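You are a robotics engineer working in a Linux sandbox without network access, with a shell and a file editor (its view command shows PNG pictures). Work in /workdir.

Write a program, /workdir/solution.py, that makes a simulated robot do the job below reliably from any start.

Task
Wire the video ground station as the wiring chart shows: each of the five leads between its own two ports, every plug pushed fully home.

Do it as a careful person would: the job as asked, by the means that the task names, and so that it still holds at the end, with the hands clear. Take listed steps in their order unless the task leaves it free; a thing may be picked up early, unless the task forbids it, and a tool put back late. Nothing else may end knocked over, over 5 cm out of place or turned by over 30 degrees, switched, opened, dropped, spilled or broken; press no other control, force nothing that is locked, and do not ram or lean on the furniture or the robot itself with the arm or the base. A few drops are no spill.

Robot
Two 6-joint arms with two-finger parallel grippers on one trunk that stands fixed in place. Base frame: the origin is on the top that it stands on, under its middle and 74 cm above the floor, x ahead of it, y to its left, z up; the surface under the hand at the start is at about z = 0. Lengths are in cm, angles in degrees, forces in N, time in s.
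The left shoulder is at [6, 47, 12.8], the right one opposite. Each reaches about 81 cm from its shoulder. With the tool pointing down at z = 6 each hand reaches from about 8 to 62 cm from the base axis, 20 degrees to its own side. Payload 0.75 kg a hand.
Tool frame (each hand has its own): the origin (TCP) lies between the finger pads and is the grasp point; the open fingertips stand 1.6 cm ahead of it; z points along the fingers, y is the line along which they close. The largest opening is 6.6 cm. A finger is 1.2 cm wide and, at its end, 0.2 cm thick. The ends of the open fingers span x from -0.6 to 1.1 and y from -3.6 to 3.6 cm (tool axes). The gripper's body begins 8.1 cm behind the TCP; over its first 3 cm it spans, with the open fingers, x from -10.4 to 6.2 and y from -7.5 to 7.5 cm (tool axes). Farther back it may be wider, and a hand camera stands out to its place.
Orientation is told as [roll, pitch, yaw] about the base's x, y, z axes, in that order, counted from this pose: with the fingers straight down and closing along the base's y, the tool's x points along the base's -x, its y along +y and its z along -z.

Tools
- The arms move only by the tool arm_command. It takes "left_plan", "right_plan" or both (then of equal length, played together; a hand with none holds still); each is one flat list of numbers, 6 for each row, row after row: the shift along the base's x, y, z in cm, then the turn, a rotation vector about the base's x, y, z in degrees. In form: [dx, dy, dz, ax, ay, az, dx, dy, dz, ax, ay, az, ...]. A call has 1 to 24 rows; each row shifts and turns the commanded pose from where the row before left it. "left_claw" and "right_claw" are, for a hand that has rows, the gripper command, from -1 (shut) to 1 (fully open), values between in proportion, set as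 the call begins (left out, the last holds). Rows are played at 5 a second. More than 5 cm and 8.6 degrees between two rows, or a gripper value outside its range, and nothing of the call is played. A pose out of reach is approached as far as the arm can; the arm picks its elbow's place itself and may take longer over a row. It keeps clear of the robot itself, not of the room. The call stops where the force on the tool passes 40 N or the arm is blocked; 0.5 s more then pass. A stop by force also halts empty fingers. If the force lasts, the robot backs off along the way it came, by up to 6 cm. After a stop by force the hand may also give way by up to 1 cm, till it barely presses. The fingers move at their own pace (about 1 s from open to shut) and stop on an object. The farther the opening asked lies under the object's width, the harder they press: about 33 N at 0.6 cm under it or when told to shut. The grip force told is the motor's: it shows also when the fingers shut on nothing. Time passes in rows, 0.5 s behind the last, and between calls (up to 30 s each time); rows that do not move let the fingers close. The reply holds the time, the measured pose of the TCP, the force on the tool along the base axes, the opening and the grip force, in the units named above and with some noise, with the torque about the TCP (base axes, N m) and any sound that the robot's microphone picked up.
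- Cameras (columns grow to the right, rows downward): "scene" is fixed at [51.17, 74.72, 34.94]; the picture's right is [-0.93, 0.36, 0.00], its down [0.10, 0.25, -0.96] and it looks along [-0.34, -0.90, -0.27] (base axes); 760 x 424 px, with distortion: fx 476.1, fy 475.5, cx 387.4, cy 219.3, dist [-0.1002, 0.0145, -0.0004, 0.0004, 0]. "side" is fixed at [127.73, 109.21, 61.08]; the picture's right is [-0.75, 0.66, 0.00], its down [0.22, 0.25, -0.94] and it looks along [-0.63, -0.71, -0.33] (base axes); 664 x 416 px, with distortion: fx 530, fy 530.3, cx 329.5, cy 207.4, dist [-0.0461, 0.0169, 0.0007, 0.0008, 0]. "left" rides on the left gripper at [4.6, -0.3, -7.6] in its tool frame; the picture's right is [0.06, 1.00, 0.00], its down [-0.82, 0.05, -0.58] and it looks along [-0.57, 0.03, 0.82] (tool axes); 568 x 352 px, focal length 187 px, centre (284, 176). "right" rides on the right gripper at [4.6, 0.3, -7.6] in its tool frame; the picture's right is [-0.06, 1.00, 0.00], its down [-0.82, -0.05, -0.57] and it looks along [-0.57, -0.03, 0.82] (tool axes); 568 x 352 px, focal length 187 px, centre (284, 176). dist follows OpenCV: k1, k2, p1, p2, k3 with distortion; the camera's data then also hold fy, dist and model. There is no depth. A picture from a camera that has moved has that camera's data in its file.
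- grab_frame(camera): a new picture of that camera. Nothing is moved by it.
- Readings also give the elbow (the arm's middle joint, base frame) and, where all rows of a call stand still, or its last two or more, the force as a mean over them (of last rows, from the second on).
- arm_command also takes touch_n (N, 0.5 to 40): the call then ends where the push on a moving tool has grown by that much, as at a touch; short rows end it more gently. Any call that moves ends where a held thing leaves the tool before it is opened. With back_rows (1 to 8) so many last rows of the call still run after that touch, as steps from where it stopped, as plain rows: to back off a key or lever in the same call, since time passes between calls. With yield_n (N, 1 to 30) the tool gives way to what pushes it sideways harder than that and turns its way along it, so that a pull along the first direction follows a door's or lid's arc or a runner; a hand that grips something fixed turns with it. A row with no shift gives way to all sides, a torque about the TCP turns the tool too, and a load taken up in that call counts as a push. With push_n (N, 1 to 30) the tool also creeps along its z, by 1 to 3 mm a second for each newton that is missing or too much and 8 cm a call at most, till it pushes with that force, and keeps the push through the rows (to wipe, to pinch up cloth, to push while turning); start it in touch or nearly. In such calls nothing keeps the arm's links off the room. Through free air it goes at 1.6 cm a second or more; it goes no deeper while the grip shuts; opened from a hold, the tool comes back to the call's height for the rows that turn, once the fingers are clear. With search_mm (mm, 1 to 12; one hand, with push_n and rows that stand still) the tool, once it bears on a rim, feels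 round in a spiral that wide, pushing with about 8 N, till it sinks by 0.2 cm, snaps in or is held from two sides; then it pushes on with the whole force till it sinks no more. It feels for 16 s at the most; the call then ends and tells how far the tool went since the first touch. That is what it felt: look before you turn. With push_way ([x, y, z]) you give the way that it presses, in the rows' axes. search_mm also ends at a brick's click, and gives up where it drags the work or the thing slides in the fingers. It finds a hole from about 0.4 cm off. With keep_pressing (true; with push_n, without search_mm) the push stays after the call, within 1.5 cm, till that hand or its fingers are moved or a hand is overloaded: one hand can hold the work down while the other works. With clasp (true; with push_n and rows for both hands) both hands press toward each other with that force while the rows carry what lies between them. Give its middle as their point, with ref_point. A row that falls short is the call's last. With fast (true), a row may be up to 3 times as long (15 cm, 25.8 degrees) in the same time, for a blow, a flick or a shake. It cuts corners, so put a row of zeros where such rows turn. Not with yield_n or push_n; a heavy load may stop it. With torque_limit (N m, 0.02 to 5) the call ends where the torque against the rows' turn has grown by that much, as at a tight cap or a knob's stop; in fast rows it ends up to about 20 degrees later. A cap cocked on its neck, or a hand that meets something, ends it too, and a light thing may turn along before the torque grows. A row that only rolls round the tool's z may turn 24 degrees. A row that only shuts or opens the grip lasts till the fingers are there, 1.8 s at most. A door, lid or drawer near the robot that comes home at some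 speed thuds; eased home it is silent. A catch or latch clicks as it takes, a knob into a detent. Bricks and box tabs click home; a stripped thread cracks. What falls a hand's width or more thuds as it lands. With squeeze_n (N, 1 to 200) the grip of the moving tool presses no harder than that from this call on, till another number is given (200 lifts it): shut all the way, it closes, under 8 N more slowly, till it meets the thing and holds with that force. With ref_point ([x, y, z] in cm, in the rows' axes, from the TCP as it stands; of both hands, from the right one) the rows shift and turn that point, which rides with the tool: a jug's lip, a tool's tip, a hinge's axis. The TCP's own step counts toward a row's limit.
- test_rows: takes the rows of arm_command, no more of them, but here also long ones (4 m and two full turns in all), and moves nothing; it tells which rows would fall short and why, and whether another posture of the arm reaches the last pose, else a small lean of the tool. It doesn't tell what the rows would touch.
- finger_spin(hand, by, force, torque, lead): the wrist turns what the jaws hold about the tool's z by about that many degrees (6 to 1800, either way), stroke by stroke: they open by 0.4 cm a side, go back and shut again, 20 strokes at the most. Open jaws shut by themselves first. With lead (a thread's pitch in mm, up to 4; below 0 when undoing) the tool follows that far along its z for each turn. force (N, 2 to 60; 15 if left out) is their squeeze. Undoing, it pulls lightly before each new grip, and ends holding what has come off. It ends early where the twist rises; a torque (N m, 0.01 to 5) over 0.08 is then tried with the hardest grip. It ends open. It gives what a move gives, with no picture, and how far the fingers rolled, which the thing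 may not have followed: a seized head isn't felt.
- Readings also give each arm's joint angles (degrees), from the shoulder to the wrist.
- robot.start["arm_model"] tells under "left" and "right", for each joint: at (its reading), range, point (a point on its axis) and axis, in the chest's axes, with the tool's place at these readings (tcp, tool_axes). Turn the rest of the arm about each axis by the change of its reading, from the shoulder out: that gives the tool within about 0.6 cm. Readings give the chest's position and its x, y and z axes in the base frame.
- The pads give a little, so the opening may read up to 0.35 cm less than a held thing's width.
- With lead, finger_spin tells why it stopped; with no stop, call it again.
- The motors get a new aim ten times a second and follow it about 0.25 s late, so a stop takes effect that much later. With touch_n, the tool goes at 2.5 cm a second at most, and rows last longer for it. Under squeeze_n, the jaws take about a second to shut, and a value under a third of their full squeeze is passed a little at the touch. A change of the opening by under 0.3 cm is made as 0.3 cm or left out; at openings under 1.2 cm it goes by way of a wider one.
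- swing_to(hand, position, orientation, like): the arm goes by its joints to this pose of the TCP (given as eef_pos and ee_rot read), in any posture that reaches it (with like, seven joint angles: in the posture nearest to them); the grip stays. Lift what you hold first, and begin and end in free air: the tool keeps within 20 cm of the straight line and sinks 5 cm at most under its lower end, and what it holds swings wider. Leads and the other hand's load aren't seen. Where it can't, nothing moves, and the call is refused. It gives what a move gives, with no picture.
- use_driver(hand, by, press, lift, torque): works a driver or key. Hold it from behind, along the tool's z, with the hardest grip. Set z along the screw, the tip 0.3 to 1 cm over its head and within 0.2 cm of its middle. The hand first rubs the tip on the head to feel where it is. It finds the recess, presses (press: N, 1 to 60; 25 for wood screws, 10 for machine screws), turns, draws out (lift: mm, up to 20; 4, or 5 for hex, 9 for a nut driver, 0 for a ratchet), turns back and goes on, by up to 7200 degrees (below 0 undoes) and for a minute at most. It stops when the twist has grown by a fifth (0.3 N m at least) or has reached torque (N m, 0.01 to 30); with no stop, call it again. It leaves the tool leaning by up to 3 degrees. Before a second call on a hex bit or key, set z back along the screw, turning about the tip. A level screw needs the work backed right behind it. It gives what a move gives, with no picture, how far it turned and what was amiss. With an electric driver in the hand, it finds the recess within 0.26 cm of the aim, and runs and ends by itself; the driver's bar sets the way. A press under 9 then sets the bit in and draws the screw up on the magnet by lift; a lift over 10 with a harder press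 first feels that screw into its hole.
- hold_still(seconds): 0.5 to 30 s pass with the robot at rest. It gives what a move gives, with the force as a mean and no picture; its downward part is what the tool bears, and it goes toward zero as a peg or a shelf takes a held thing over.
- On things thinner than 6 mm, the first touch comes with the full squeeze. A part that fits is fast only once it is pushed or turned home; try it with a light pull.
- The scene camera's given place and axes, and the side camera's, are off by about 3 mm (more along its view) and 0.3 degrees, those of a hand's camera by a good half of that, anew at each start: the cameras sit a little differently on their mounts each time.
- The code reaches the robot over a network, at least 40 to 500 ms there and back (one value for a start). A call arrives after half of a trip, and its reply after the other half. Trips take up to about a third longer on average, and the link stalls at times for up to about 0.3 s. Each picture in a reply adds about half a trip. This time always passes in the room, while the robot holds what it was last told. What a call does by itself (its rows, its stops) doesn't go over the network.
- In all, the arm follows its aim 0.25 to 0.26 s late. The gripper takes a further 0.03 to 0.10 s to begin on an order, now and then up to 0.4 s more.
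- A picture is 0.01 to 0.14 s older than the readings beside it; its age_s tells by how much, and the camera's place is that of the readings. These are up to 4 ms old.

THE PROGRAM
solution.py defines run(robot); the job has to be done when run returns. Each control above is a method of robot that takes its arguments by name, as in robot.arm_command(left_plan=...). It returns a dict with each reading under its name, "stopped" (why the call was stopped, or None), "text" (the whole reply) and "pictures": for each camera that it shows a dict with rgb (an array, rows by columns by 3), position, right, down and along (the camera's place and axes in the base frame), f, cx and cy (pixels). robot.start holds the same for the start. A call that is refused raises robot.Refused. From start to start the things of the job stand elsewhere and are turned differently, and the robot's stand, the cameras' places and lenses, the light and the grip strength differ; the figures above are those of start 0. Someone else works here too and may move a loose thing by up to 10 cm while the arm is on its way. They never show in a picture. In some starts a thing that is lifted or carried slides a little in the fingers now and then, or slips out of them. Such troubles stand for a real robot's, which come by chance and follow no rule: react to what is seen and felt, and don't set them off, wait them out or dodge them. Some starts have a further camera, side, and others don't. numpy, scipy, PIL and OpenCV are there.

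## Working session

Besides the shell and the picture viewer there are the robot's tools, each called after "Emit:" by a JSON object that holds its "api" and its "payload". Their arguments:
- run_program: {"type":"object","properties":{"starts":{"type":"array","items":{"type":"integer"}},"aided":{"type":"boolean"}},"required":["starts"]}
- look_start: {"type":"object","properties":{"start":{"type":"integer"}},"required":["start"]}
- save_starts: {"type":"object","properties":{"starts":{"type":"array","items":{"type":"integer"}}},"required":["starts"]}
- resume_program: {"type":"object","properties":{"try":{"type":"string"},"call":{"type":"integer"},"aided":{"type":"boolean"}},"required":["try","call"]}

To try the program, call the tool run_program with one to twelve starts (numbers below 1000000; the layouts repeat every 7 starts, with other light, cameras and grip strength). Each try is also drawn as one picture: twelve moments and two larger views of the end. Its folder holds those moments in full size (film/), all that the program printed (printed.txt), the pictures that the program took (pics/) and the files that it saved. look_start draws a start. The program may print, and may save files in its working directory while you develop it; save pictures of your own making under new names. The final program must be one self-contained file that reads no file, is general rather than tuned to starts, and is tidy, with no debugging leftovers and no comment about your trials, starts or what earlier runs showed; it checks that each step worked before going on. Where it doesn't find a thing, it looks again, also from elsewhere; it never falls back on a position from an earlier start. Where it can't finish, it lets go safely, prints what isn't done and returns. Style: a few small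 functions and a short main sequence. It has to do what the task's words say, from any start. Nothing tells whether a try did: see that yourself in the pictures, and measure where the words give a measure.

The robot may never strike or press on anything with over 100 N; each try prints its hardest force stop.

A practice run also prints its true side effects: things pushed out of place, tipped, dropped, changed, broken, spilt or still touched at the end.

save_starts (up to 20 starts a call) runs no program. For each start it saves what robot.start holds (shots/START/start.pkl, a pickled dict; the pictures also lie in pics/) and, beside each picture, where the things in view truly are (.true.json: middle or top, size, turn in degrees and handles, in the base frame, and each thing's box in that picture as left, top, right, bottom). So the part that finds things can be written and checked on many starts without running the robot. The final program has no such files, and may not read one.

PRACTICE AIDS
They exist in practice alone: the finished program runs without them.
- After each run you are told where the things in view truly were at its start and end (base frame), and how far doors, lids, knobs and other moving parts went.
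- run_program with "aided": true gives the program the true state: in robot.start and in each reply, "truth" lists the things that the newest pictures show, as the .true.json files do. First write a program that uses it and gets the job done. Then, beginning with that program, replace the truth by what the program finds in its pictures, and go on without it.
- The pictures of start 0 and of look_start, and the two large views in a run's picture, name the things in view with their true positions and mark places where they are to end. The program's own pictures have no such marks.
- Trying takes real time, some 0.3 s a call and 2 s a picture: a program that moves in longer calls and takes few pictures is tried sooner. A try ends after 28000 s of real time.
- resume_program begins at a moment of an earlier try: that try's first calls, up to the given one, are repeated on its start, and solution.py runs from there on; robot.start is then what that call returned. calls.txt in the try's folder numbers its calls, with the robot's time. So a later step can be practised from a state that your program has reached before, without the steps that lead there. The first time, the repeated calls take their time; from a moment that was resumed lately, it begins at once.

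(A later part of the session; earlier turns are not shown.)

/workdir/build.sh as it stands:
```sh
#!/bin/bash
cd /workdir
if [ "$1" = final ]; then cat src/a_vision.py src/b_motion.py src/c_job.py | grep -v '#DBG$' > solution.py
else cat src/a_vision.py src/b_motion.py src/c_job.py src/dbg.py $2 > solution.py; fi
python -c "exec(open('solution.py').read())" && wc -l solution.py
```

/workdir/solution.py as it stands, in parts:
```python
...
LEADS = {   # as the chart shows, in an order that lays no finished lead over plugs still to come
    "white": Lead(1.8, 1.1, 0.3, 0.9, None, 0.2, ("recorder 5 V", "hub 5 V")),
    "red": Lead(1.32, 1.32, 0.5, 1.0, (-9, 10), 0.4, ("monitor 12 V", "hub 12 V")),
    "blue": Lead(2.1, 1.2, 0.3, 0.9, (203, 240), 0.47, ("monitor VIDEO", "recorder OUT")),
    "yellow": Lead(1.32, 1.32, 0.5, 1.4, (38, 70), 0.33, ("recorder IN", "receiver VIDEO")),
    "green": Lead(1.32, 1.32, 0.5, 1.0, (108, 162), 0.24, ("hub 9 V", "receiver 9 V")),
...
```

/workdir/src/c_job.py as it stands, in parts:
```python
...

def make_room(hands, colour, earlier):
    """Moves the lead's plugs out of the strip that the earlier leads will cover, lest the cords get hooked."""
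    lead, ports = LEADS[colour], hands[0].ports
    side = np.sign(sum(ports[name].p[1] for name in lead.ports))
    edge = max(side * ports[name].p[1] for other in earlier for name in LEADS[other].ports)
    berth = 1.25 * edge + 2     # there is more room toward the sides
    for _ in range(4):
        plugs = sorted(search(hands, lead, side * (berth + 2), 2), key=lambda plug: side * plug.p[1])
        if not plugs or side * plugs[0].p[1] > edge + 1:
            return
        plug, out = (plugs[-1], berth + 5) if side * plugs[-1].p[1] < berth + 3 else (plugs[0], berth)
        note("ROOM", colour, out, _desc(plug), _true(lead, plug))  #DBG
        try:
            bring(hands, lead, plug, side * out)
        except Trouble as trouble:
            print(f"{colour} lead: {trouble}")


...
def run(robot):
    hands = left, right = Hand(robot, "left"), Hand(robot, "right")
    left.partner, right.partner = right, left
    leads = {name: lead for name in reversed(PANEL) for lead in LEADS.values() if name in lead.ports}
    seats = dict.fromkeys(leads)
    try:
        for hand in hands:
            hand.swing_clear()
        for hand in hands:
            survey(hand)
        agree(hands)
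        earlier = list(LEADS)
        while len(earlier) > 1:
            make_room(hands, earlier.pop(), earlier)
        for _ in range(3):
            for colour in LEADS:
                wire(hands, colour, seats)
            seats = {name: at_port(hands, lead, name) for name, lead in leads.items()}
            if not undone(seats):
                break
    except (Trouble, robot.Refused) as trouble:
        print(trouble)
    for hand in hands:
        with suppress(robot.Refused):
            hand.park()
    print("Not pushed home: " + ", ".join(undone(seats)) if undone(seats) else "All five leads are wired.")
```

Emit:
{"api": "run_program", "payload": {"starts": [350,357,364,371,378,385,392,399,351,353,354,356], "aided": true}}

```text
start 350: the program ran to its end; ended at 807 s after 652 calls; force stops 0; side effects: none; picture: runs/030_start350/film.png
truly, at the start (base frame, cm): blue lead middle [30.3, -34.7, 0.3]; blue plug middle [19.2, -34.2, 0.6], turned 71.0 degrees; blue plug middle [21.2, -28.3, 0.6], turned 71.0 degrees; red lead middle [41.6, -6.5, -0.1]; red plug middle [30.6, -8.9, 0.7], turned 85.0 degrees; red plug middle [31.5, -0.5, 1.0], turned 74.0 degrees; white lead middle [33.2, -4.2, 0.2]; white plug middle [22.2, -4.8, 0.5], turned 78.0 degrees; white plug middle [23.4, 1.2, 0.5], turned 75.0 degrees; yellow lead middle [31.0, 12.8, 0.3]; yellow plug middle [20.1, 9.4, 0.6], turned 92.0 degrees; yellow plug middle [20.0, 15.6, 0.6], turned 92.0 degrees; green lead middle [38.6, 25.2, 0.2]; green plug middle [29.5, 18.8, 0.6], turned 109.0 degrees; green plug middle [27.5, 24.7, 0.6], turned 109.0 degrees
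truly, at the end (base frame, cm): blue lead middle [24.4, -18.0, 1.8]; blue plug middle [14.0, -23.9, 3.6], turned 90.0 degrees; blue plug middle [14.0, -12.1, 3.5], turned 89.0 degrees; red lead middle [23.7, -8.9, 1.9]; red plug middle [13.9, -18.9, 3.6], turned 90.0 degrees; red plug middle [13.9, 1.2, 3.6], turned 89.0 degrees; white lead middle [24.3, -1.0, 1.6]; white plug middle [14.0, -7.7, 3.6], turned 90.0 degrees; white plug middle [14.0, 5.4, 3.6], turned 90.0 degrees; yellow lead middle [23.9, 5.4, 1.9]; yellow plug middle [13.7, -3.6, 3.6], turned 90.0 degrees; yellow plug middle [13.7, 14.5, 3.6], turned 90.0 degrees; green lead middle [24.3, 16.1, 1.8]; green plug middle [13.9, 9.6, 3.6], turned 90.0 degrees; green plug middle [13.9, 22.9, 3.6], turned 89.0 degrees
#652 All five leads are wired.

start 357: the program ran to its end; ended at 738 s after 591 calls; force stops 0; side effects: none; picture: runs/030_start357/film.png
truly, at the start (base frame, cm): blue lead middle [30.3, -34.7, 0.3]; blue plug middle [19.2, -34.2, 0.6], turned 71.0 degrees; blue plug middle [21.2, -28.3, 0.6], turned 71.0 degrees; red lead middle [41.6, -6.5, -0.1]; red plug middle [30.6, -8.9, 0.7], turned 85.0 degrees; red plug middle [31.5, -0.5, 1.0], turned 74.0 degrees; white lead middle [33.2, -4.2, 0.2]; white plug middle [22.2, -4.8, 0.5], turned 78.0 degrees; white plug middle [23.4, 1.2, 0.5], turned 75.0 degrees; yellow lead middle [31.0, 12.8, 0.3]; yellow plug middle [20.1, 9.4, 0.6], turned 92.0 degrees; yellow plug middle [20.0, 15.6, 0.6], turned 92.0 degrees; green lead middle [38.6, 25.2, 0.2]; green plug middle [29.5, 18.8, 0.6], turned 109.0 degrees; green plug middle [27.5, 24.7, 0.6], turned 109.0 degrees
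truly, at the end (base frame, cm): blue lead middle [24.4, -17.9, 1.9]; blue plug middle [14.0, -23.9, 3.6], turned 90.0 degrees; blue plug middle [14.0, -12.1, 3.6], turned 90.0 degrees; red lead middle [23.7, -8.9, 1.9]; red plug middle [13.9, -18.9, 3.6], turned 90.0 degrees; red plug middle [13.9, 1.2, 3.6], turned 90.0 degrees; white lead middle [24.3, -1.0, 1.6]; white plug middle [14.0, -7.7, 3.6], turned 90.0 degrees; white plug middle [14.0, 5.4, 3.5], turned 90.0 degrees; yellow lead middle [23.9, 5.3, 1.9]; yellow plug middle [13.7, -3.6, 3.6], turned 90.0 degrees; yellow plug middle [13.7, 14.5, 3.6], turned 90.0 degrees; green lead middle [24.3, 16.1, 1.8]; green plug middle [13.9, 9.6, 3.6], turned 90.0 degrees; green plug middle [13.9, 22.9, 3.6], turned 90.0 degrees
#591 All five leads are wired.

start 364: the program ran to its end; ended at 1007 s after 792 calls; force stops 2, the hardest at 44 N; side effects: none; picture: runs/030_start364/film.png
truly, at the start (base frame, cm): blue lead middle [30.3, -34.7, 0.3]; blue plug middle [19.2, -34.2, 0.6], turned 71.0 degrees; blue plug middle [21.2, -28.3, 0.6], turned 71.0 degrees; red lead middle [41.6, -6.5, -0.1]; red plug middle [30.6, -8.9, 0.7], turned 85.0 degrees; red plug middle [31.5, -0.5, 1.0], turned 74.0 degrees; white lead middle [33.2, -4.2, 0.2]; white plug middle [22.2, -4.8, 0.5], turned 78.0 degrees; white plug middle [23.4, 1.2, 0.5], turned 75.0 degrees; yellow lead middle [31.0, 12.8, 0.3]; yellow plug middle [20.1, 9.4, 0.6], turned 92.0 degrees; yellow plug middle [20.0, 15.6, 0.6], turned 92.0 degrees; green lead middle [38.6, 25.2, 0.2]; green plug middle [29.5, 18.8, 0.6], turned 109.0 degrees; green plug middle [27.5, 24.7, 0.6], turned 109.0 degrees
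truly, at the end (base frame, cm): blue lead middle [24.4, -18.1, 1.8]; blue plug middle [14.0, -23.9, 3.6], turned 90.0 degrees; blue plug middle [14.0, -12.2, 3.6], turned 88.0 degrees; red lead middle [23.7, -8.9, 1.9]; red plug middle [13.9, -18.9, 3.6], turned 91.0 degrees; red plug middle [13.9, 1.2, 3.6], turned 90.0 degrees; white lead middle [24.3, -1.1, 1.7]; white plug middle [14.0, -7.7, 3.6], turned 90.0 degrees; white plug middle [14.0, 5.4, 3.6], turned 90.0 degrees; yellow lead middle [23.9, 5.3, 1.9]; yellow plug middle [13.7, -3.6, 3.6], turned 90.0 degrees; yellow plug middle [13.7, 14.5, 3.6], turned 90.0 degrees; green lead middle [24.3, 16.0, 1.7]; green plug middle [13.9, 9.6, 3.5], turned 90.0 degrees; green plug middle [13.9, 22.9, 3.6], turned 90.0 degrees
#792 All five leads are wired.

start 371: the program ran to its end; ended at 821 s after 600 calls; force stops 0; side effects: none; picture: runs/030_start371/film.png
truly, at the start (base frame, cm): blue lead middle [30.3, -34.7, 0.3]; blue plug middle [19.2, -34.2, 0.6], turned 71.0 degrees; blue plug middle [21.2, -28.3, 0.6], turned 71.0 degrees; red lead middle [41.6, -6.5, -0.1]; red plug middle [30.6, -8.9, 0.7], turned 85.0 degrees; red plug middle [31.5, -0.5, 1.0], turned 74.0 degrees; white lead middle [33.2, -4.2, 0.2]; white plug middle [22.2, -4.8, 0.5], turned 78.0 degrees; white plug middle [23.4, 1.2, 0.5], turned 75.0 degrees; yellow lead middle [31.0, 12.8, 0.3]; yellow plug middle [20.1, 9.4, 0.6], turned 92.0 degrees; yellow plug middle [20.0, 15.6, 0.6], turned 92.0 degrees; green lead middle [38.6, 25.2, 0.2]; green plug middle [29.5, 18.8, 0.6], turned 109.0 degrees; green plug middle [27.5, 24.7, 0.6], turned 109.0 degrees
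truly, at the end (base frame, cm): blue lead middle [24.4, -17.9, 1.8]; blue plug middle [14.0, -23.9, 3.6], turned 90.0 degrees; blue plug middle [14.0, -12.1, 3.6], turned 90.0 degrees; red lead middle [23.7, -8.9, 1.9]; red plug middle [13.9, -18.9, 3.6], turned 90.0 degrees; red plug middle [13.9, 1.2, 3.6], turned 89.0 degrees; white lead middle [24.3, -1.1, 1.7]; white plug middle [14.0, -7.7, 3.6], turned 90.0 degrees; white plug middle [13.9, 5.4, 3.6], turned 90.0 degrees; yellow lead middle [23.9, 5.3, 1.9]; yellow plug middle [13.7, -3.6, 3.6], turned 90.0 degrees; yellow plug middle [13.7, 14.5, 3.6], turned 90.0 degrees; green lead middle [24.3, 16.1, 1.8]; green plug middle [13.9, 9.6, 3.6], turned 90.0 degrees; green plug middle [13.9, 22.9, 3.6], turned 90.0 degrees
#600 All five leads are wired.

start 378: the program ran to its end; ended at 848 s after 600 calls; force stops 0; side effects: none; picture: runs/030_start378/film.png
truly, at the start (base frame, cm): blue lead middle [30.3, -34.7, 0.3]; blue plug middle [19.2, -34.2, 0.6], turned 71.0 degrees; blue plug middle [21.2, -28.3, 0.6], turned 71.0 degrees; red lead middle [41.6, -6.5, -0.1]; red plug middle [30.6, -8.9, 0.7], turned 85.0 degrees; red plug middle [31.5, -0.6, 1.0], turned 74.0 degrees; white lead middle [33.2, -4.2, 0.2]; white plug middle [22.2, -4.8, 0.5], turned 78.0 degrees; white plug middle [23.4, 1.2, 0.5], turned 75.0 degrees; yellow lead middle [31.0, 12.8, 0.3]; yellow plug middle [20.1, 9.4, 0.6], turned 92.0 degrees; yellow plug middle [20.0, 15.6, 0.6], turned 92.0 degrees; green lead middle [38.6, 25.2, 0.2]; green plug middle [29.5, 18.8, 0.6], turned 109.0 degrees; green plug middle [27.5, 24.7, 0.6], turned 109.0 degrees
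truly, at the end (base frame, cm): blue lead middle [24.4, -17.9, 1.8]; blue plug middle [14.0, -23.9, 3.6], turned 90.0 degrees; blue plug middle [14.0, -12.1, 3.6], turned 90.0 degrees; red lead middle [23.7, -8.9, 1.9]; red plug middle [13.9, -18.9, 3.6], turned 91.0 degrees; red plug middle [13.9, 1.2, 3.6], turned 90.0 degrees; white lead middle [24.3, -1.1, 1.7]; white plug middle [13.9, -7.7, 3.6], turned 90.0 degrees; white plug middle [14.0, 5.4, 3.6], turned 90.0 degrees; yellow lead middle [23.9, 5.3, 1.9]; yellow plug middle [13.7, -3.6, 3.6], turned 90.0 degrees; yellow plug middle [13.7, 14.5, 3.6], turned 90.0 degrees; green lead middle [24.3, 16.0, 1.7]; green plug middle [13.9, 9.6, 3.6], turned 89.0 degrees; green plug middle [13.9, 22.9, 3.6], turned 90.0 degrees
#600 All five leads are wired.

start 385: the program ran to its end; ended at 715 s after 579 calls; force stops 0; side effects: none; picture: runs/030_start385/film.png
truly, at the start (base frame, cm): blue lead middle [30.3, -34.7, 0.3]; blue plug middle [19.2, -34.2, 0.6], turned 71.0 degrees; blue plug middle [21.2, -28.3, 0.6], turned 71.0 degrees; red lead middle [41.6, -6.5, -0.1]; red plug middle [30.6, -8.9, 0.7], turned 85.0 degrees; red plug middle [31.5, -0.6, 1.0], turned 74.0 degrees; white lead middle [33.2, -4.2, 0.2]; white plug middle [22.2, -4.8, 0.5], turned 78.0 degrees; white plug middle [23.4, 1.2, 0.5], turned 75.0 degrees; yellow lead middle [31.0, 12.8, 0.3]; yellow plug middle [20.1, 9.4, 0.6], turned 92.0 degrees; yellow plug middle [20.0, 15.6, 0.6], turned 92.0 degrees; green lead middle [38.6, 25.2, 0.2]; green plug middle [29.5, 18.8, 0.6], turned 109.0 degrees; green plug middle [27.5, 24.7, 0.6], turned 109.0 degrees
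truly, at the end (base frame, cm): blue lead middle [24.4, -18.0, 1.9]; blue plug middle [14.0, -24.0, 3.6], turned 89.0 degrees; blue plug middle [14.0, -12.1, 3.6], turned 90.0 degrees; red lead middle [23.7, -8.9, 1.9]; red plug middle [13.9, -18.9, 3.6], turned 90.0 degrees; red plug middle [13.9, 1.2, 3.6], turned 90.0 degrees; white lead middle [24.3, -1.1, 1.6]; white plug middle [14.0, -7.7, 3.6], turned 90.0 degrees; white plug middle [14.0, 5.4, 3.5], turned 90.0 degrees; yellow lead middle [23.9, 5.3, 1.9]; yellow plug middle [13.7, -3.6, 3.6], turned 90.0 degrees; yellow plug middle [13.7, 14.5, 3.6], turned 90.0 degrees; green lead middle [24.3, 16.1, 1.8]; green plug middle [13.9, 9.6, 3.6], turned 90.0 degrees; green plug middle [13.9, 22.9, 3.6], turned 90.0 degrees
#579 All five leads are wired.

start 392: the program ran to its end; ended at 1008 s after 653 calls; force stops 0; side effects: none; picture: runs/030_start392/film.png
truly, at the start (base frame, cm): blue lead middle [30.3, -34.7, 0.3]; blue plug middle [19.2, -34.2, 0.6], turned 71.0 degrees; blue plug middle [21.2, -28.3, 0.6], turned 71.0 degrees; red lead middle [41.6, -6.5, -0.1]; red plug middle [30.6, -8.9, 0.7], turned 85.0 degrees; red plug middle [31.5, -0.6, 1.0], turned 74.0 degrees; white lead middle [33.2, -4.2, 0.2]; white plug middle [22.2, -4.8, 0.5], turned 78.0 degrees; white plug middle [23.4, 1.2, 0.5], turned 75.0 degrees; yellow lead middle [31.0, 12.8, 0.3]; yellow plug middle [20.1, 9.4, 0.6], turned 92.0 degrees; yellow plug middle [20.0, 15.6, 0.6], turned 92.0 degrees; green lead middle [38.6, 25.2, 0.2]; green plug middle [29.5, 18.8, 0.6], turned 109.0 degrees; green plug middle [27.5, 24.7, 0.6], turned 109.0 degrees
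truly, at the end (base frame, cm): blue lead middle [24.4, -17.9, 1.8]; blue plug middle [14.0, -23.9, 3.6], turned 90.0 degrees; blue plug middle [14.0, -12.1, 3.6], turned 90.0 degrees; red lead middle [23.7, -8.9, 1.9]; red plug middle [13.9, -18.9, 3.6], turned 90.0 degrees; red plug middle [13.9, 1.2, 3.6], turned 90.0 degrees; white lead middle [24.4, -1.1, 1.6]; white plug middle [14.0, -7.7, 3.6], turned 90.0 degrees; white plug middle [14.0, 5.3, 3.6], turned 89.0 degrees; yellow lead middle [23.9, 5.3, 1.9]; yellow plug middle [13.7, -3.6, 3.6], turned 90.0 degrees; yellow plug middle [13.7, 14.5, 3.6], turned 90.0 degrees; green lead middle [24.3, 16.0, 1.8]; green plug middle [13.9, 9.6, 3.6], turned 89.0 degrees; green plug middle [13.9, 22.9, 3.6], turned 90.0 degrees
#653 All five leads are wired.

start 399: the program ran to its end; ended at 758 s after 593 calls; force stops 0; side effects: none; picture: runs/030_start399/film.png
truly, at the start (base frame, cm): blue lead middle [30.3, -34.7, 0.3]; blue plug middle [19.2, -34.2, 0.6], turned 71.0 degrees; blue plug middle [21.2, -28.3, 0.6], turned 71.0 degrees; red lead middle [41.6, -6.5, -0.1]; red plug middle [30.6, -8.9, 0.7], turned 85.0 degrees; red plug middle [31.5, -0.6, 1.0], turned 74.0 degrees; white lead middle [33.2, -4.2, 0.2]; white plug middle [22.2, -4.8, 0.5], turned 78.0 degrees; white plug middle [23.4, 1.2, 0.5], turned 75.0 degrees; yellow lead middle [31.0, 12.8, 0.3]; yellow plug middle [20.1, 9.4, 0.6], turned 92.0 degrees; yellow plug middle [20.0, 15.6, 0.6], turned 92.0 degrees; green lead middle [38.6, 25.2, 0.2]; green plug middle [29.5, 18.8, 0.6], turned 109.0 degrees; green plug middle [27.5, 24.7, 0.6], turned 109.0 degrees
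truly, at the end (base frame, cm): blue lead middle [24.4, -17.9, 1.8]; blue plug middle [14.0, -23.9, 3.6], turned 90.0 degrees; blue plug middle [14.0, -12.1, 3.6], turned 90.0 degrees; red lead middle [23.7, -8.9, 1.9]; red plug middle [13.9, -18.9, 3.6], turned 90.0 degrees; red plug middle [13.9, 1.2, 3.6], turned 90.0 degrees; white lead middle [24.3, -1.0, 1.7]; white plug middle [14.0, -7.7, 3.6], turned 90.0 degrees; white plug middle [14.0, 5.4, 3.6], turned 90.0 degrees; yellow lead middle [23.9, 5.3, 1.9]; yellow plug middle [13.7, -3.6, 3.6], turned 90.0 degrees; yellow plug middle [13.7, 14.5, 3.6], turned 90.0 degrees; green lead middle [24.3, 16.1, 1.8]; green plug middle [13.9, 9.6, 3.6], turned 90.0 degrees; green plug middle [13.9, 22.9, 3.6], turned 91.0 degrees
#593 All five leads are wired.

start 351: the program ran to its end; ended at 944 s after 591 calls; force stops 0; side effects: none; picture: runs/030_start351/film.png
truly, at the start (base frame, cm): blue lead middle [32.2, -22.7, 0.4]; blue plug middle [22.5, -29.2, 0.6], turned 109.0 degrees; blue plug middle [21.8, -22.9, 0.6], turned 111.0 degrees; red lead middle [29.5, -14.7, 0.3]; red plug middle [19.9, -18.0, 0.7], turned 90.0 degrees; red plug middle [17.7, -12.7, 0.6], turned 94.0 degrees; white lead middle [30.7, -2.3, 0.2]; white plug middle [20.8, -7.3, 0.5], turned 100.0 degrees; white plug middle [19.7, -1.2, 0.5], turned 100.0 degrees; yellow lead middle [30.4, 13.5, 0.3]; yellow plug middle [20.5, 8.5, 0.6], turned 106.0 degrees; yellow plug middle [18.8, 14.4, 0.6], turned 106.0 degrees; green lead middle [36.6, 22.4, 0.2]; green plug middle [26.6, 17.4, 0.6], turned 100.0 degrees; green plug middle [25.5, 23.5, 0.6], turned 100.0 degrees
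truly, at the end (base frame, cm): blue lead middle [23.8, -16.3, 2.0]; blue plug middle [14.0, -23.9, 3.6], turned 90.0 degrees; blue plug middle [14.0, -12.1, 3.6], turned 90.0 degrees; red lead middle [23.1, -7.8, 1.6]; red plug middle [14.0, -18.8, 3.6], turned 92.0 degrees; red plug middle [13.9, 1.2, 3.6], turned 89.0 degrees; white lead middle [24.3, -1.0, 1.7]; white plug middle [14.0, -7.7, 3.6], turned 90.0 degrees; white plug middle [14.0, 5.4, 3.6], turned 90.0 degrees; yellow lead middle [23.9, 4.9, 2.0]; yellow plug middle [13.7, -3.6, 3.6], turned 90.0 degrees; yellow plug middle [13.7, 14.5, 3.6], turned 90.0 degrees; green lead middle [24.3, 16.1, 1.8]; green plug middle [13.9, 9.6, 3.6], turned 90.0 degrees; green plug middle [13.9, 22.9, 3.6], turned 90.0 degrees
#121 white lead, recorder 5 V: the plug has shifted in the fingers
#488 green lead, hub 9 V: the plug has shifted in the fingers
#591 All five leads are wired.

start 353: the program ran to its end; ended at 633 s after 442 calls; force stops 0; side effects: none; picture: runs/030_start353/film.png
truly, at the start (base frame, cm): blue lead middle [27.0, -32.2, 0.3]; blue plug middle [16.2, -34.5, 0.6], turned 86.0 degrees; blue plug middle [16.6, -28.3, 0.6], turned 86.0 degrees; red lead middle [28.6, -11.8, 0.3]; red plug middle [19.6, -17.4, 0.6], turned 114.0 degrees; red plug middle [17.1, -11.8, 0.6], turned 114.0 degrees; white lead middle [33.9, -3.2, 0.2]; white plug middle [23.4, -7.1, 0.5], turned 94.0 degrees; white plug middle [23.0, -0.9, 0.5], turned 94.0 degrees; yellow lead middle [31.4, 8.1, 0.3]; yellow plug middle [20.1, 7.7, 0.6], turned 76.0 degrees; yellow plug middle [21.6, 13.8, 0.6], turned 76.0 degrees; green lead middle [31.3, 25.8, 0.3]; green plug middle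 [22.8, 18.6, 0.6], turned 114.0 degrees; green plug middle [20.3, 24.3, 0.6], turned 114.0 degrees
truly, at the end (base frame, cm): blue lead middle [24.4, -17.9, 1.8]; blue plug middle [14.0, -23.9, 3.6], turned 90.0 degrees; blue plug middle [13.9, -12.1, 3.6], turned 90.0 degrees; red lead middle [23.6, -9.6, 1.9]; red plug middle [13.9, -18.9, 3.6], turned 90.0 degrees; red plug middle [13.9, 1.2, 3.6], turned 90.0 degrees; white lead middle [24.3, -1.3, 1.6]; white plug middle [14.0, -7.7, 3.6], turned 90.0 degrees; white plug middle [14.0, 5.4, 3.6], turned 90.0 degrees; yellow lead middle [23.9, 5.3, 1.9]; yellow plug middle [13.7, -3.6, 3.6], turned 90.0 degrees; yellow plug middle [13.7, 14.5, 3.6], turned 90.0 degrees; green lead middle [24.3, 16.1, 1.7]; green plug middle [13.9, 9.6, 3.6], turned 90.0 degrees; green plug middle [13.9, 22.9, 3.6], turned 90.0 degrees
#442 All five leads are wired.

start 354: the program ran to its end; ended at 627 s after 484 calls; force stops 0; side effects: none; picture: runs/030_start354/film.png
truly, at the start (base frame, cm): blue lead middle [28.8, -26.5, 0.3]; blue plug middle [17.7, -27.3, 0.6], turned 78.0 degrees; blue plug middle [18.9, -21.3, 0.6], turned 78.0 degrees; red lead middle [35.3, -11.0, 0.3]; red plug middle [26.9, -18.3, 0.6], turned 114.0 degrees; red plug middle [24.3, -12.6, 0.6], turned 114.0 degrees; white lead middle [31.7, 2.5, 0.2]; white plug middle [24.1, -5.6, 0.5], turned 121.0 degrees; white plug middle [21.0, -0.3, 0.5], turned 121.0 degrees; yellow lead middle [34.2, 13.9, 0.3]; yellow plug middle [25.2, 6.9, 0.6], turned 112.0 degrees; yellow plug middle [22.9, 12.7, 0.6], turned 112.0 degrees; green lead middle [27.9, 26.7, 0.3]; green plug middle [16.9, 25.3, 0.6], turned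 81.0 degrees; green plug middle [17.8, 31.4, 0.6], turned 81.0 degrees
truly, at the end (base frame, cm): blue lead middle [24.4, -17.9, 1.8]; blue plug middle [13.9, -23.9, 3.6], turned 90.0 degrees; blue plug middle [14.0, -12.1, 3.6], turned 90.0 degrees; red lead middle [23.7, -8.9, 1.9]; red plug middle [13.9, -18.9, 3.6], turned 90.0 degrees; red plug middle [13.9, 1.2, 3.6], turned 89.0 degrees; white lead middle [24.3, -1.0, 1.7]; white plug middle [14.0, -7.7, 3.6], turned 90.0 degrees; white plug middle [14.0, 5.4, 3.6], turned 90.0 degrees; yellow lead middle [23.9, 5.3, 1.9]; yellow plug middle [13.7, -3.6, 3.6], turned 90.0 degrees; yellow plug middle [13.7, 14.5, 3.6], turned 89.0 degrees; green lead middle [24.3, 16.1, 1.8]; green plug middle [13.9, 9.6, 3.6], turned 90.0 degrees; green plug middle [13.9, 22.9, 3.6], turned 90.0 degrees
#484 All five leads are wired.

start 356: the program ran to its end; ended at 700 s after 495 calls; force stops 0; side effects: none; picture: runs/030_start356/film.png
truly, at the start (base frame, cm): blue lead middle [30.1, -25.7, 0.3]; blue plug middle [19.8, -29.7, 0.6], turned 96.0 degrees; blue plug middle [19.1, -23.5, 0.6], turned 93.0 degrees; red lead middle [28.1, -16.5, 0.3]; red plug middle [17.2, -19.3, 0.6], turned 87.0 degrees; red plug middle [17.6, -13.1, 0.6], turned 87.0 degrees; white lead middle [28.0, 0.0, 0.3]; white plug middle [16.9, -3.1, 0.5], turned 91.0 degrees; white plug middle [17.8, 3.2, 0.5], turned 91.0 degrees; yellow lead middle [31.3, 8.8, 0.4]; yellow plug middle [20.1, 10.2, 0.6], turned 66.0 degrees; yellow plug middle [22.3, 15.9, 0.6], turned 67.0 degrees; green lead middle [33.3, 22.6, 0.3]; green plug middle [22.2, 21.3, 0.6], turned 80.0 degrees; green plug middle [23.2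, 27.4, 0.6], turned 80.0 degrees
truly, at the end (base frame, cm): blue lead middle [24.4, -18.0, 1.9]; blue plug middle [14.0, -23.9, 3.6], turned 90.0 degrees; blue plug middle [13.9, -12.1, 3.6], turned 90.0 degrees; red lead middle [23.6, -9.3, 1.7]; red plug middle [13.9, -18.9, 3.6], turned 90.0 degrees; red plug middle [13.9, 1.2, 3.6], turned 90.0 degrees; white lead middle [22.5, -4.0, 2.1]; white plug middle [14.0, -7.7, 3.6], turned 90.0 degrees; white plug middle [14.0, 5.4, 3.6], turned 90.0 degrees; yellow lead middle [23.7, 4.3, 2.1]; yellow plug middle [13.7, -3.6, 3.6], turned 90.0 degrees; yellow plug middle [13.7, 14.5, 3.6], turned 90.0 degrees; green lead middle [24.3, 16.1, 1.8]; green plug middle [14.0, 9.6, 3.7], turned 90.0 degrees; green plug middle [13.9, 22.9, 3.6], turned 90.0 degrees
#495 All five leads are wired.
```

```bash
cd /workdir; grep -E '^(JOB|ROOM|leaned|HOLD)|stopped' runs/030_start364/notes.txt | sed -E 's/ +/ /g; s/ TRUE.*//; s/ r=\[[^]]*\]//; s/Hold\(swerve=//; s/, tilt=/\//' | cut -c1-170 | awk '/^HOLD.*True$/ {next} {print}' | head -70
```

```text
ROOM red 16.98 [30.58 -9.15 0.66] hd 175.1 pitch 0.0
ROOM red 11.98 [31.34 -0.41 0.66] hd 128.1 pitch -0.0
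JOB white hub 5 V [24.27 0.97 0.55] hd 171.9 pitch 0.1
 #151 t=206 l 2x [-3.92 0.06 -0.52 1.12 1.63 -4.17] p=[15.15, 6.44, 5.06] F=[2.7, -6.7, 1.0] o=1.66 w=-123.2 ['stopped in row 2 (left hand): the arm was blocked; the comm
leaned [ 0.48 0.05 -0.01] [ 2.7 -6.7 1. ] 35.00 False stopped in row 2 (left hand): the arm was blocked; the commanded pose is now the measured one
leaned [-2. -0.34 -0.26] [ 2.1 -1.5 -0.1] -9 False None
leaned [ 0.94 -0.11 -0. ] [17.4 14.6 0. ] 21.00 True None
JOB white recorder 5 V [21.67 -4.95 0.55] hd 201.2 pitch -0.0
 #223 t=312 r 2x [-3.8 -0.37 -0.54 -1.52 1.51 4.61] p=[13.57, -6.46, 6.56] F=[0.2, -1.7, -1.0] o=1.66 w=-126.8 ['heard: snap', 'stopped in row 2 (right hand): the arm was
leaned [1.02 0.04 0.08] [ 0.2 -1.7 -1. ] 35.00 True stopped in row 2 (right hand): the arm was blocked; the commanded pose is now the measured one
JOB red hub 12 V [ 22.95 -12.18 0.66] hd 178.1 pitch 0.0
leaned [ 1.05 -0.11 0.11] [16.5 4.4 -1.3] 17.00 True None
JOB red monitor 12 V [ 21.41 -17.06 0.66] hd 222.9 pitch -0.0
leaned [ 1.32 -0. -0.01] [20.5 11.3 -4.3] 17.00 True None
JOB blue recorder OUT [ 21.14 -28.59 0.6 ] hd 161.2 pitch 0.0
 #353 t=471 r 2x [-3.16 -0.4 -0.43 -1.5 1.57 4.16] p=[13.5, -10.77, 6.36] F=[0.4, -0.8, -1.0] o=1.96 w=-129.8 ['stopped in row 2 (right hand): the arm was blocked (hand o
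leaned [0.75 0.06 0.01] [ 0.4 -0.8 -1. ] 35.00 False stopped in row 2 (right hand): the arm was blocked (hand on something outside); the commanded pose is now the measure
leaned [ 0.66 0.07 -0.01] [-11.3 -4.8 6.1] -15 False None
 #386 t=524 r 2x [-3.15 -0.41 -0.43 -1.49 1.56 4.16] p=[13.5, -10.77, 6.33] F=[0.7, -0.8, -0.5] o=1.96 w=-130.2 ['stopped in row 2 (right hand): the arm was blocked (hand
leaned [ 0.73 0.04 -0.04] [ 0.7 -0.8 -0.5] 35.00 False stopped in row 2 (right hand): the arm was blocked (hand on something outside); the commanded pose is now the measu
leaned [ 0.68 0.05 -0.04] [-14. -7.5 5.7] -15 False None
JOB blue recorder OUT [ 14.26 -12.45 3.64] hd 178.4 pitch -0.6
leaned [ 0.83 -0.01 0.05] [11. 4.3 3.8] 10.00 True None
JOB blue monitor VIDEO [ 18.89 -33.28 0.6 ] hd 227.7 pitch -0.1
leaned [0.59 0. 0.02] [36.9 6.2 -3.3] 35.00 False None
leaned [-1.17 0.26 -0.16] [ 0.1 -0.3 -2.7] -15 False None
leaned [ 0.11 0.14 -0.01] [14.6 5.5 -4.8] 10.00 False None
leaned [-0.43 0.25 -0.1 ] [ 1.1 1.5 -1.4] -6 False None
 #502 t=660 r 2x [-1.9 -0.33 -0.19 -1.24 1.87 2.86] p=[13.31, -22.26, 6.01] F=[0.2, -0.8, 0.3] o=1.96 w=-142.0 ['stopped in row 2 (right hand): the force on the tool pass
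leaned [ 0.73 0.01 -0.09] [ 0.2 -0.8 0.3] 35.00 False stopped in row 2 (right hand): the force on the tool passed its limit at 44 N (the readings are from after the stop)
leaned [-1.27 -0.14 -0.36] [-0.7 -1.1 -0.4] -15 False None
 #526 t=690 r 2x [-1.9 -0.34 -0.19 -1.23 1.87 2.88] p=[13.36, -22.25, 5.97] F=[-0.2, -1.1, -0.6] o=1.96 w=-142.7 ['stopped in row 2 (right hand): the force on the tool pa
leaned [0.75 0.01 0.05] [-0.2 -1.1 -0.6] 35.00 False stopped in row 2 (right hand): the force on the tool passed its limit at 42 N (the readings are from after the stop);
leaned [ 0.65 -0.02 0.04] [-11.9 -6.1 9.1] -15 False None
JOB blue monitor VIDEO [ 14.25 -24.18 3.64] hd 179.8 pitch -1.0
leaned [ 0.95 -0.02 0.08] [15. 4.5 3.9] 14.00 True None
JOB yellow recorder IN [20.3 9.13 0.66] hd 182.3 pitch -0.0
leaned [ 1.39 -0.26 -0.09] [20.1 -2.6 4.7] 20.00 True None
JOB yellow receiver VIDEO [19.87 14.9 0.66] hd 142.4 pitch 0.0
leaned [ 1.4 -0.17 -0.08] [17.5 3.4 -2.4] 17.00 True None
JOB green hub 9 V [29.49 18.5 0.66] hd 200.1 pitch 0.1
leaned [ 0.94 -0.17 -0.05] [22.6 -2.5 3.1] 20.00 True None
JOB green receiver 9 V [26.71 24.29 0.66] hd 125.2 pitch -0.0
HOLD left 30/30) False
JOB green receiver 9 V [21.49 23.01 0.66] hd 146.4 pitch -0.0
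leaned [ 1.01 -0.08 0.01] [17.9 -1.5 -5.2] 17.00 True None
```

```bash
cd /workdir && python - <<'E'
p='/workdir/src/c_job.py'; s=open(p).read()
def rep(a,b):
    global s
    assert s.count(a)==1,a
    s=s.replace(a,b)
rep('def make_room(hands, colour, earlier):','def make_room(hands, colour):')
rep('''    lead, ports = LEADS[colour], hands[0].ports
''','''    lead, ports, order = LEADS[colour], hands[0].ports, list(LEADS)
''')
rep('for other in earlier for name','for other in order[:order.index(colour)] for name')
rep('''        earlier = list(LEADS)
        while len(earlier) > 1:
            make_room(hands, earlier.pop(), earlier)
''','''        for colour in reversed(list(LEADS)[1:]):
            make_room(hands, colour)
''')
open(p,'w').write(s)
E
./build.sh final && awk 'length>120{print FILENAME": "FNR": "length}' solution.py; grep -nE 'note\(|DBG|open\(|truth' solution.py; python -m pyflakes solution.py 2>/dev/null; cp solution.py old/final_b.py; md5sum solution.py; sed -n '/^def bring/,$p' solution.py
```

```text
936 solution.py
9711555d8f17b64ffecf871ecaac335c  solution.py
def bring(hands, lead, plug, y, name=None):
    """Takes the plug to that y: into the named port if the hold allows it, or else onto the mat."""
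    if plug.p[2] < 2:
        plug = close_look(hand_for(hands, plug.p[1] + y), lead, plug)
    hand, hold, direct = choose_hold(hands, lead, plug, y)
    grip = None
    try:
        grip = pick(hand, lead, plug, hold)
        if name and direct:
            insert(hand, lead, grip, hand.ports[name])
            grip = None
    finally:
        if grip and holds_plug(hand, lead):
            set_down(hand, lead, grip, hand.sign * max(hand.sign * y, -2))
        hand.grip(lead.width + 1.1)
        hand.move(hand.pose.shifted(-4.5 * hand.pose.R[:, 2]), pace=1)


# ---------------------------------------------------------------- the job

def make_room(hands, colour):
    """Moves the lead's plugs out of the strip that the earlier leads will cover, lest the cords get hooked."""
    lead, ports, order = LEADS[colour], hands[0].ports, list(LEADS)
    side = np.sign(sum(ports[name].p[1] for name in lead.ports))
    edge = max(side * ports[name].p[1] for other in order[:order.index(colour)] for name in LEADS[other].ports)
    berth = 1.25 * edge + 2     # there is more room toward the sides
    for _ in range(4):
        plugs = sorted(search(hands, lead, side * (berth + 2), 2), key=lambda plug: side * plug.p[1])
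        if not plugs or side * plugs[0].p[1] > edge + 1:
            return
        plug, out = (plugs[-1], berth + 5) if side * plugs[-1].p[1] < berth + 3 else (plugs[0], berth)
        try:
            bring(hands, lead, plug, side * out)
        except Trouble as trouble:
            print(f"{colour} lead: {trouble}")


def pair_up(plugs, ys, attempt):
    """The loose plug and the free port to do next: left to left, right to right, and away from the other plug."""
    if len(plugs) == 1:
        return plugs[0], min(ys, key=lambda name: abs(ys[name] - plugs[0].p[1]))
    plugs, names = sorted(plugs, key=lambda plug: plug.p[1]), sorted(ys, key=ys.get)
    first = max((0, 1), key=lambda k: abs(ys[names[k]] - plugs[1 - k].p[1]))
    first = (first + attempt // 2) % 2
    return plugs[first], names[first]


def wire(hands, colour, seats):
    """Plugs the lead into both of its ports; seats holds what was last seen at each port."""
    lead = LEADS[colour]
    around = 1.3 * np.mean([hands[0].ports[name].p[1] for name in lead.ports])
    for attempt in range(8):
        short = [name for name in lead.ports if seats[name] and not seats[name].home]
        free = {name: hands[0].ports[name].p[1] for name in lead.ports if not seats[name]}
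        if short:
            plug, name = seats[short[0]].plug, short[0]
        elif free and (plugs := search(hands, lead, around, len(free))):
            plug, name = pair_up(plugs, free, attempt)
            around = np.mean([plug.p[1] for plug in plugs])
        else:
            return
        try:
            bring(hands, lead, plug, hands[0].ports[name].p[1], name)
        except Trouble as trouble:
            print(f"{colour} lead, {name}: {trouble}")
        seats[name] = at_port(hands, lead, name)


def undone(seats):
    return [name for name, seat in seats.items() if not (seat and seat.home)]


def run(robot):
    hands = left, right = Hand(robot, "left"), Hand(robot, "right")
    left.partner, right.partner = right, left
    leads = {name: lead for name in reversed(PANEL) for lead in LEADS.values() if name in lead.ports}
    seats = dict.fromkeys(leads)
    try:
        for hand in hands:
            hand.swing_clear()
        for hand in hands:
            survey(hand)
        agree(hands)
        for colour in reversed(list(LEADS)[1:]):
            make_room(hands, colour)
        for _ in range(3):
            for colour in LEADS:
                wire(hands, colour, seats)
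            seats = {name: at_port(hands, lead, name) for name, lead in leads.items()}
            if not undone(seats):
                break
    except (Trouble, robot.Refused) as trouble:
        print(trouble)
    for hand in hands:
        with suppress(robot.Refused):
            hand.park()
    print("Not pushed home: " + ", ".join(undone(seats)) if undone(seats) else "All five leads are wired.")
```

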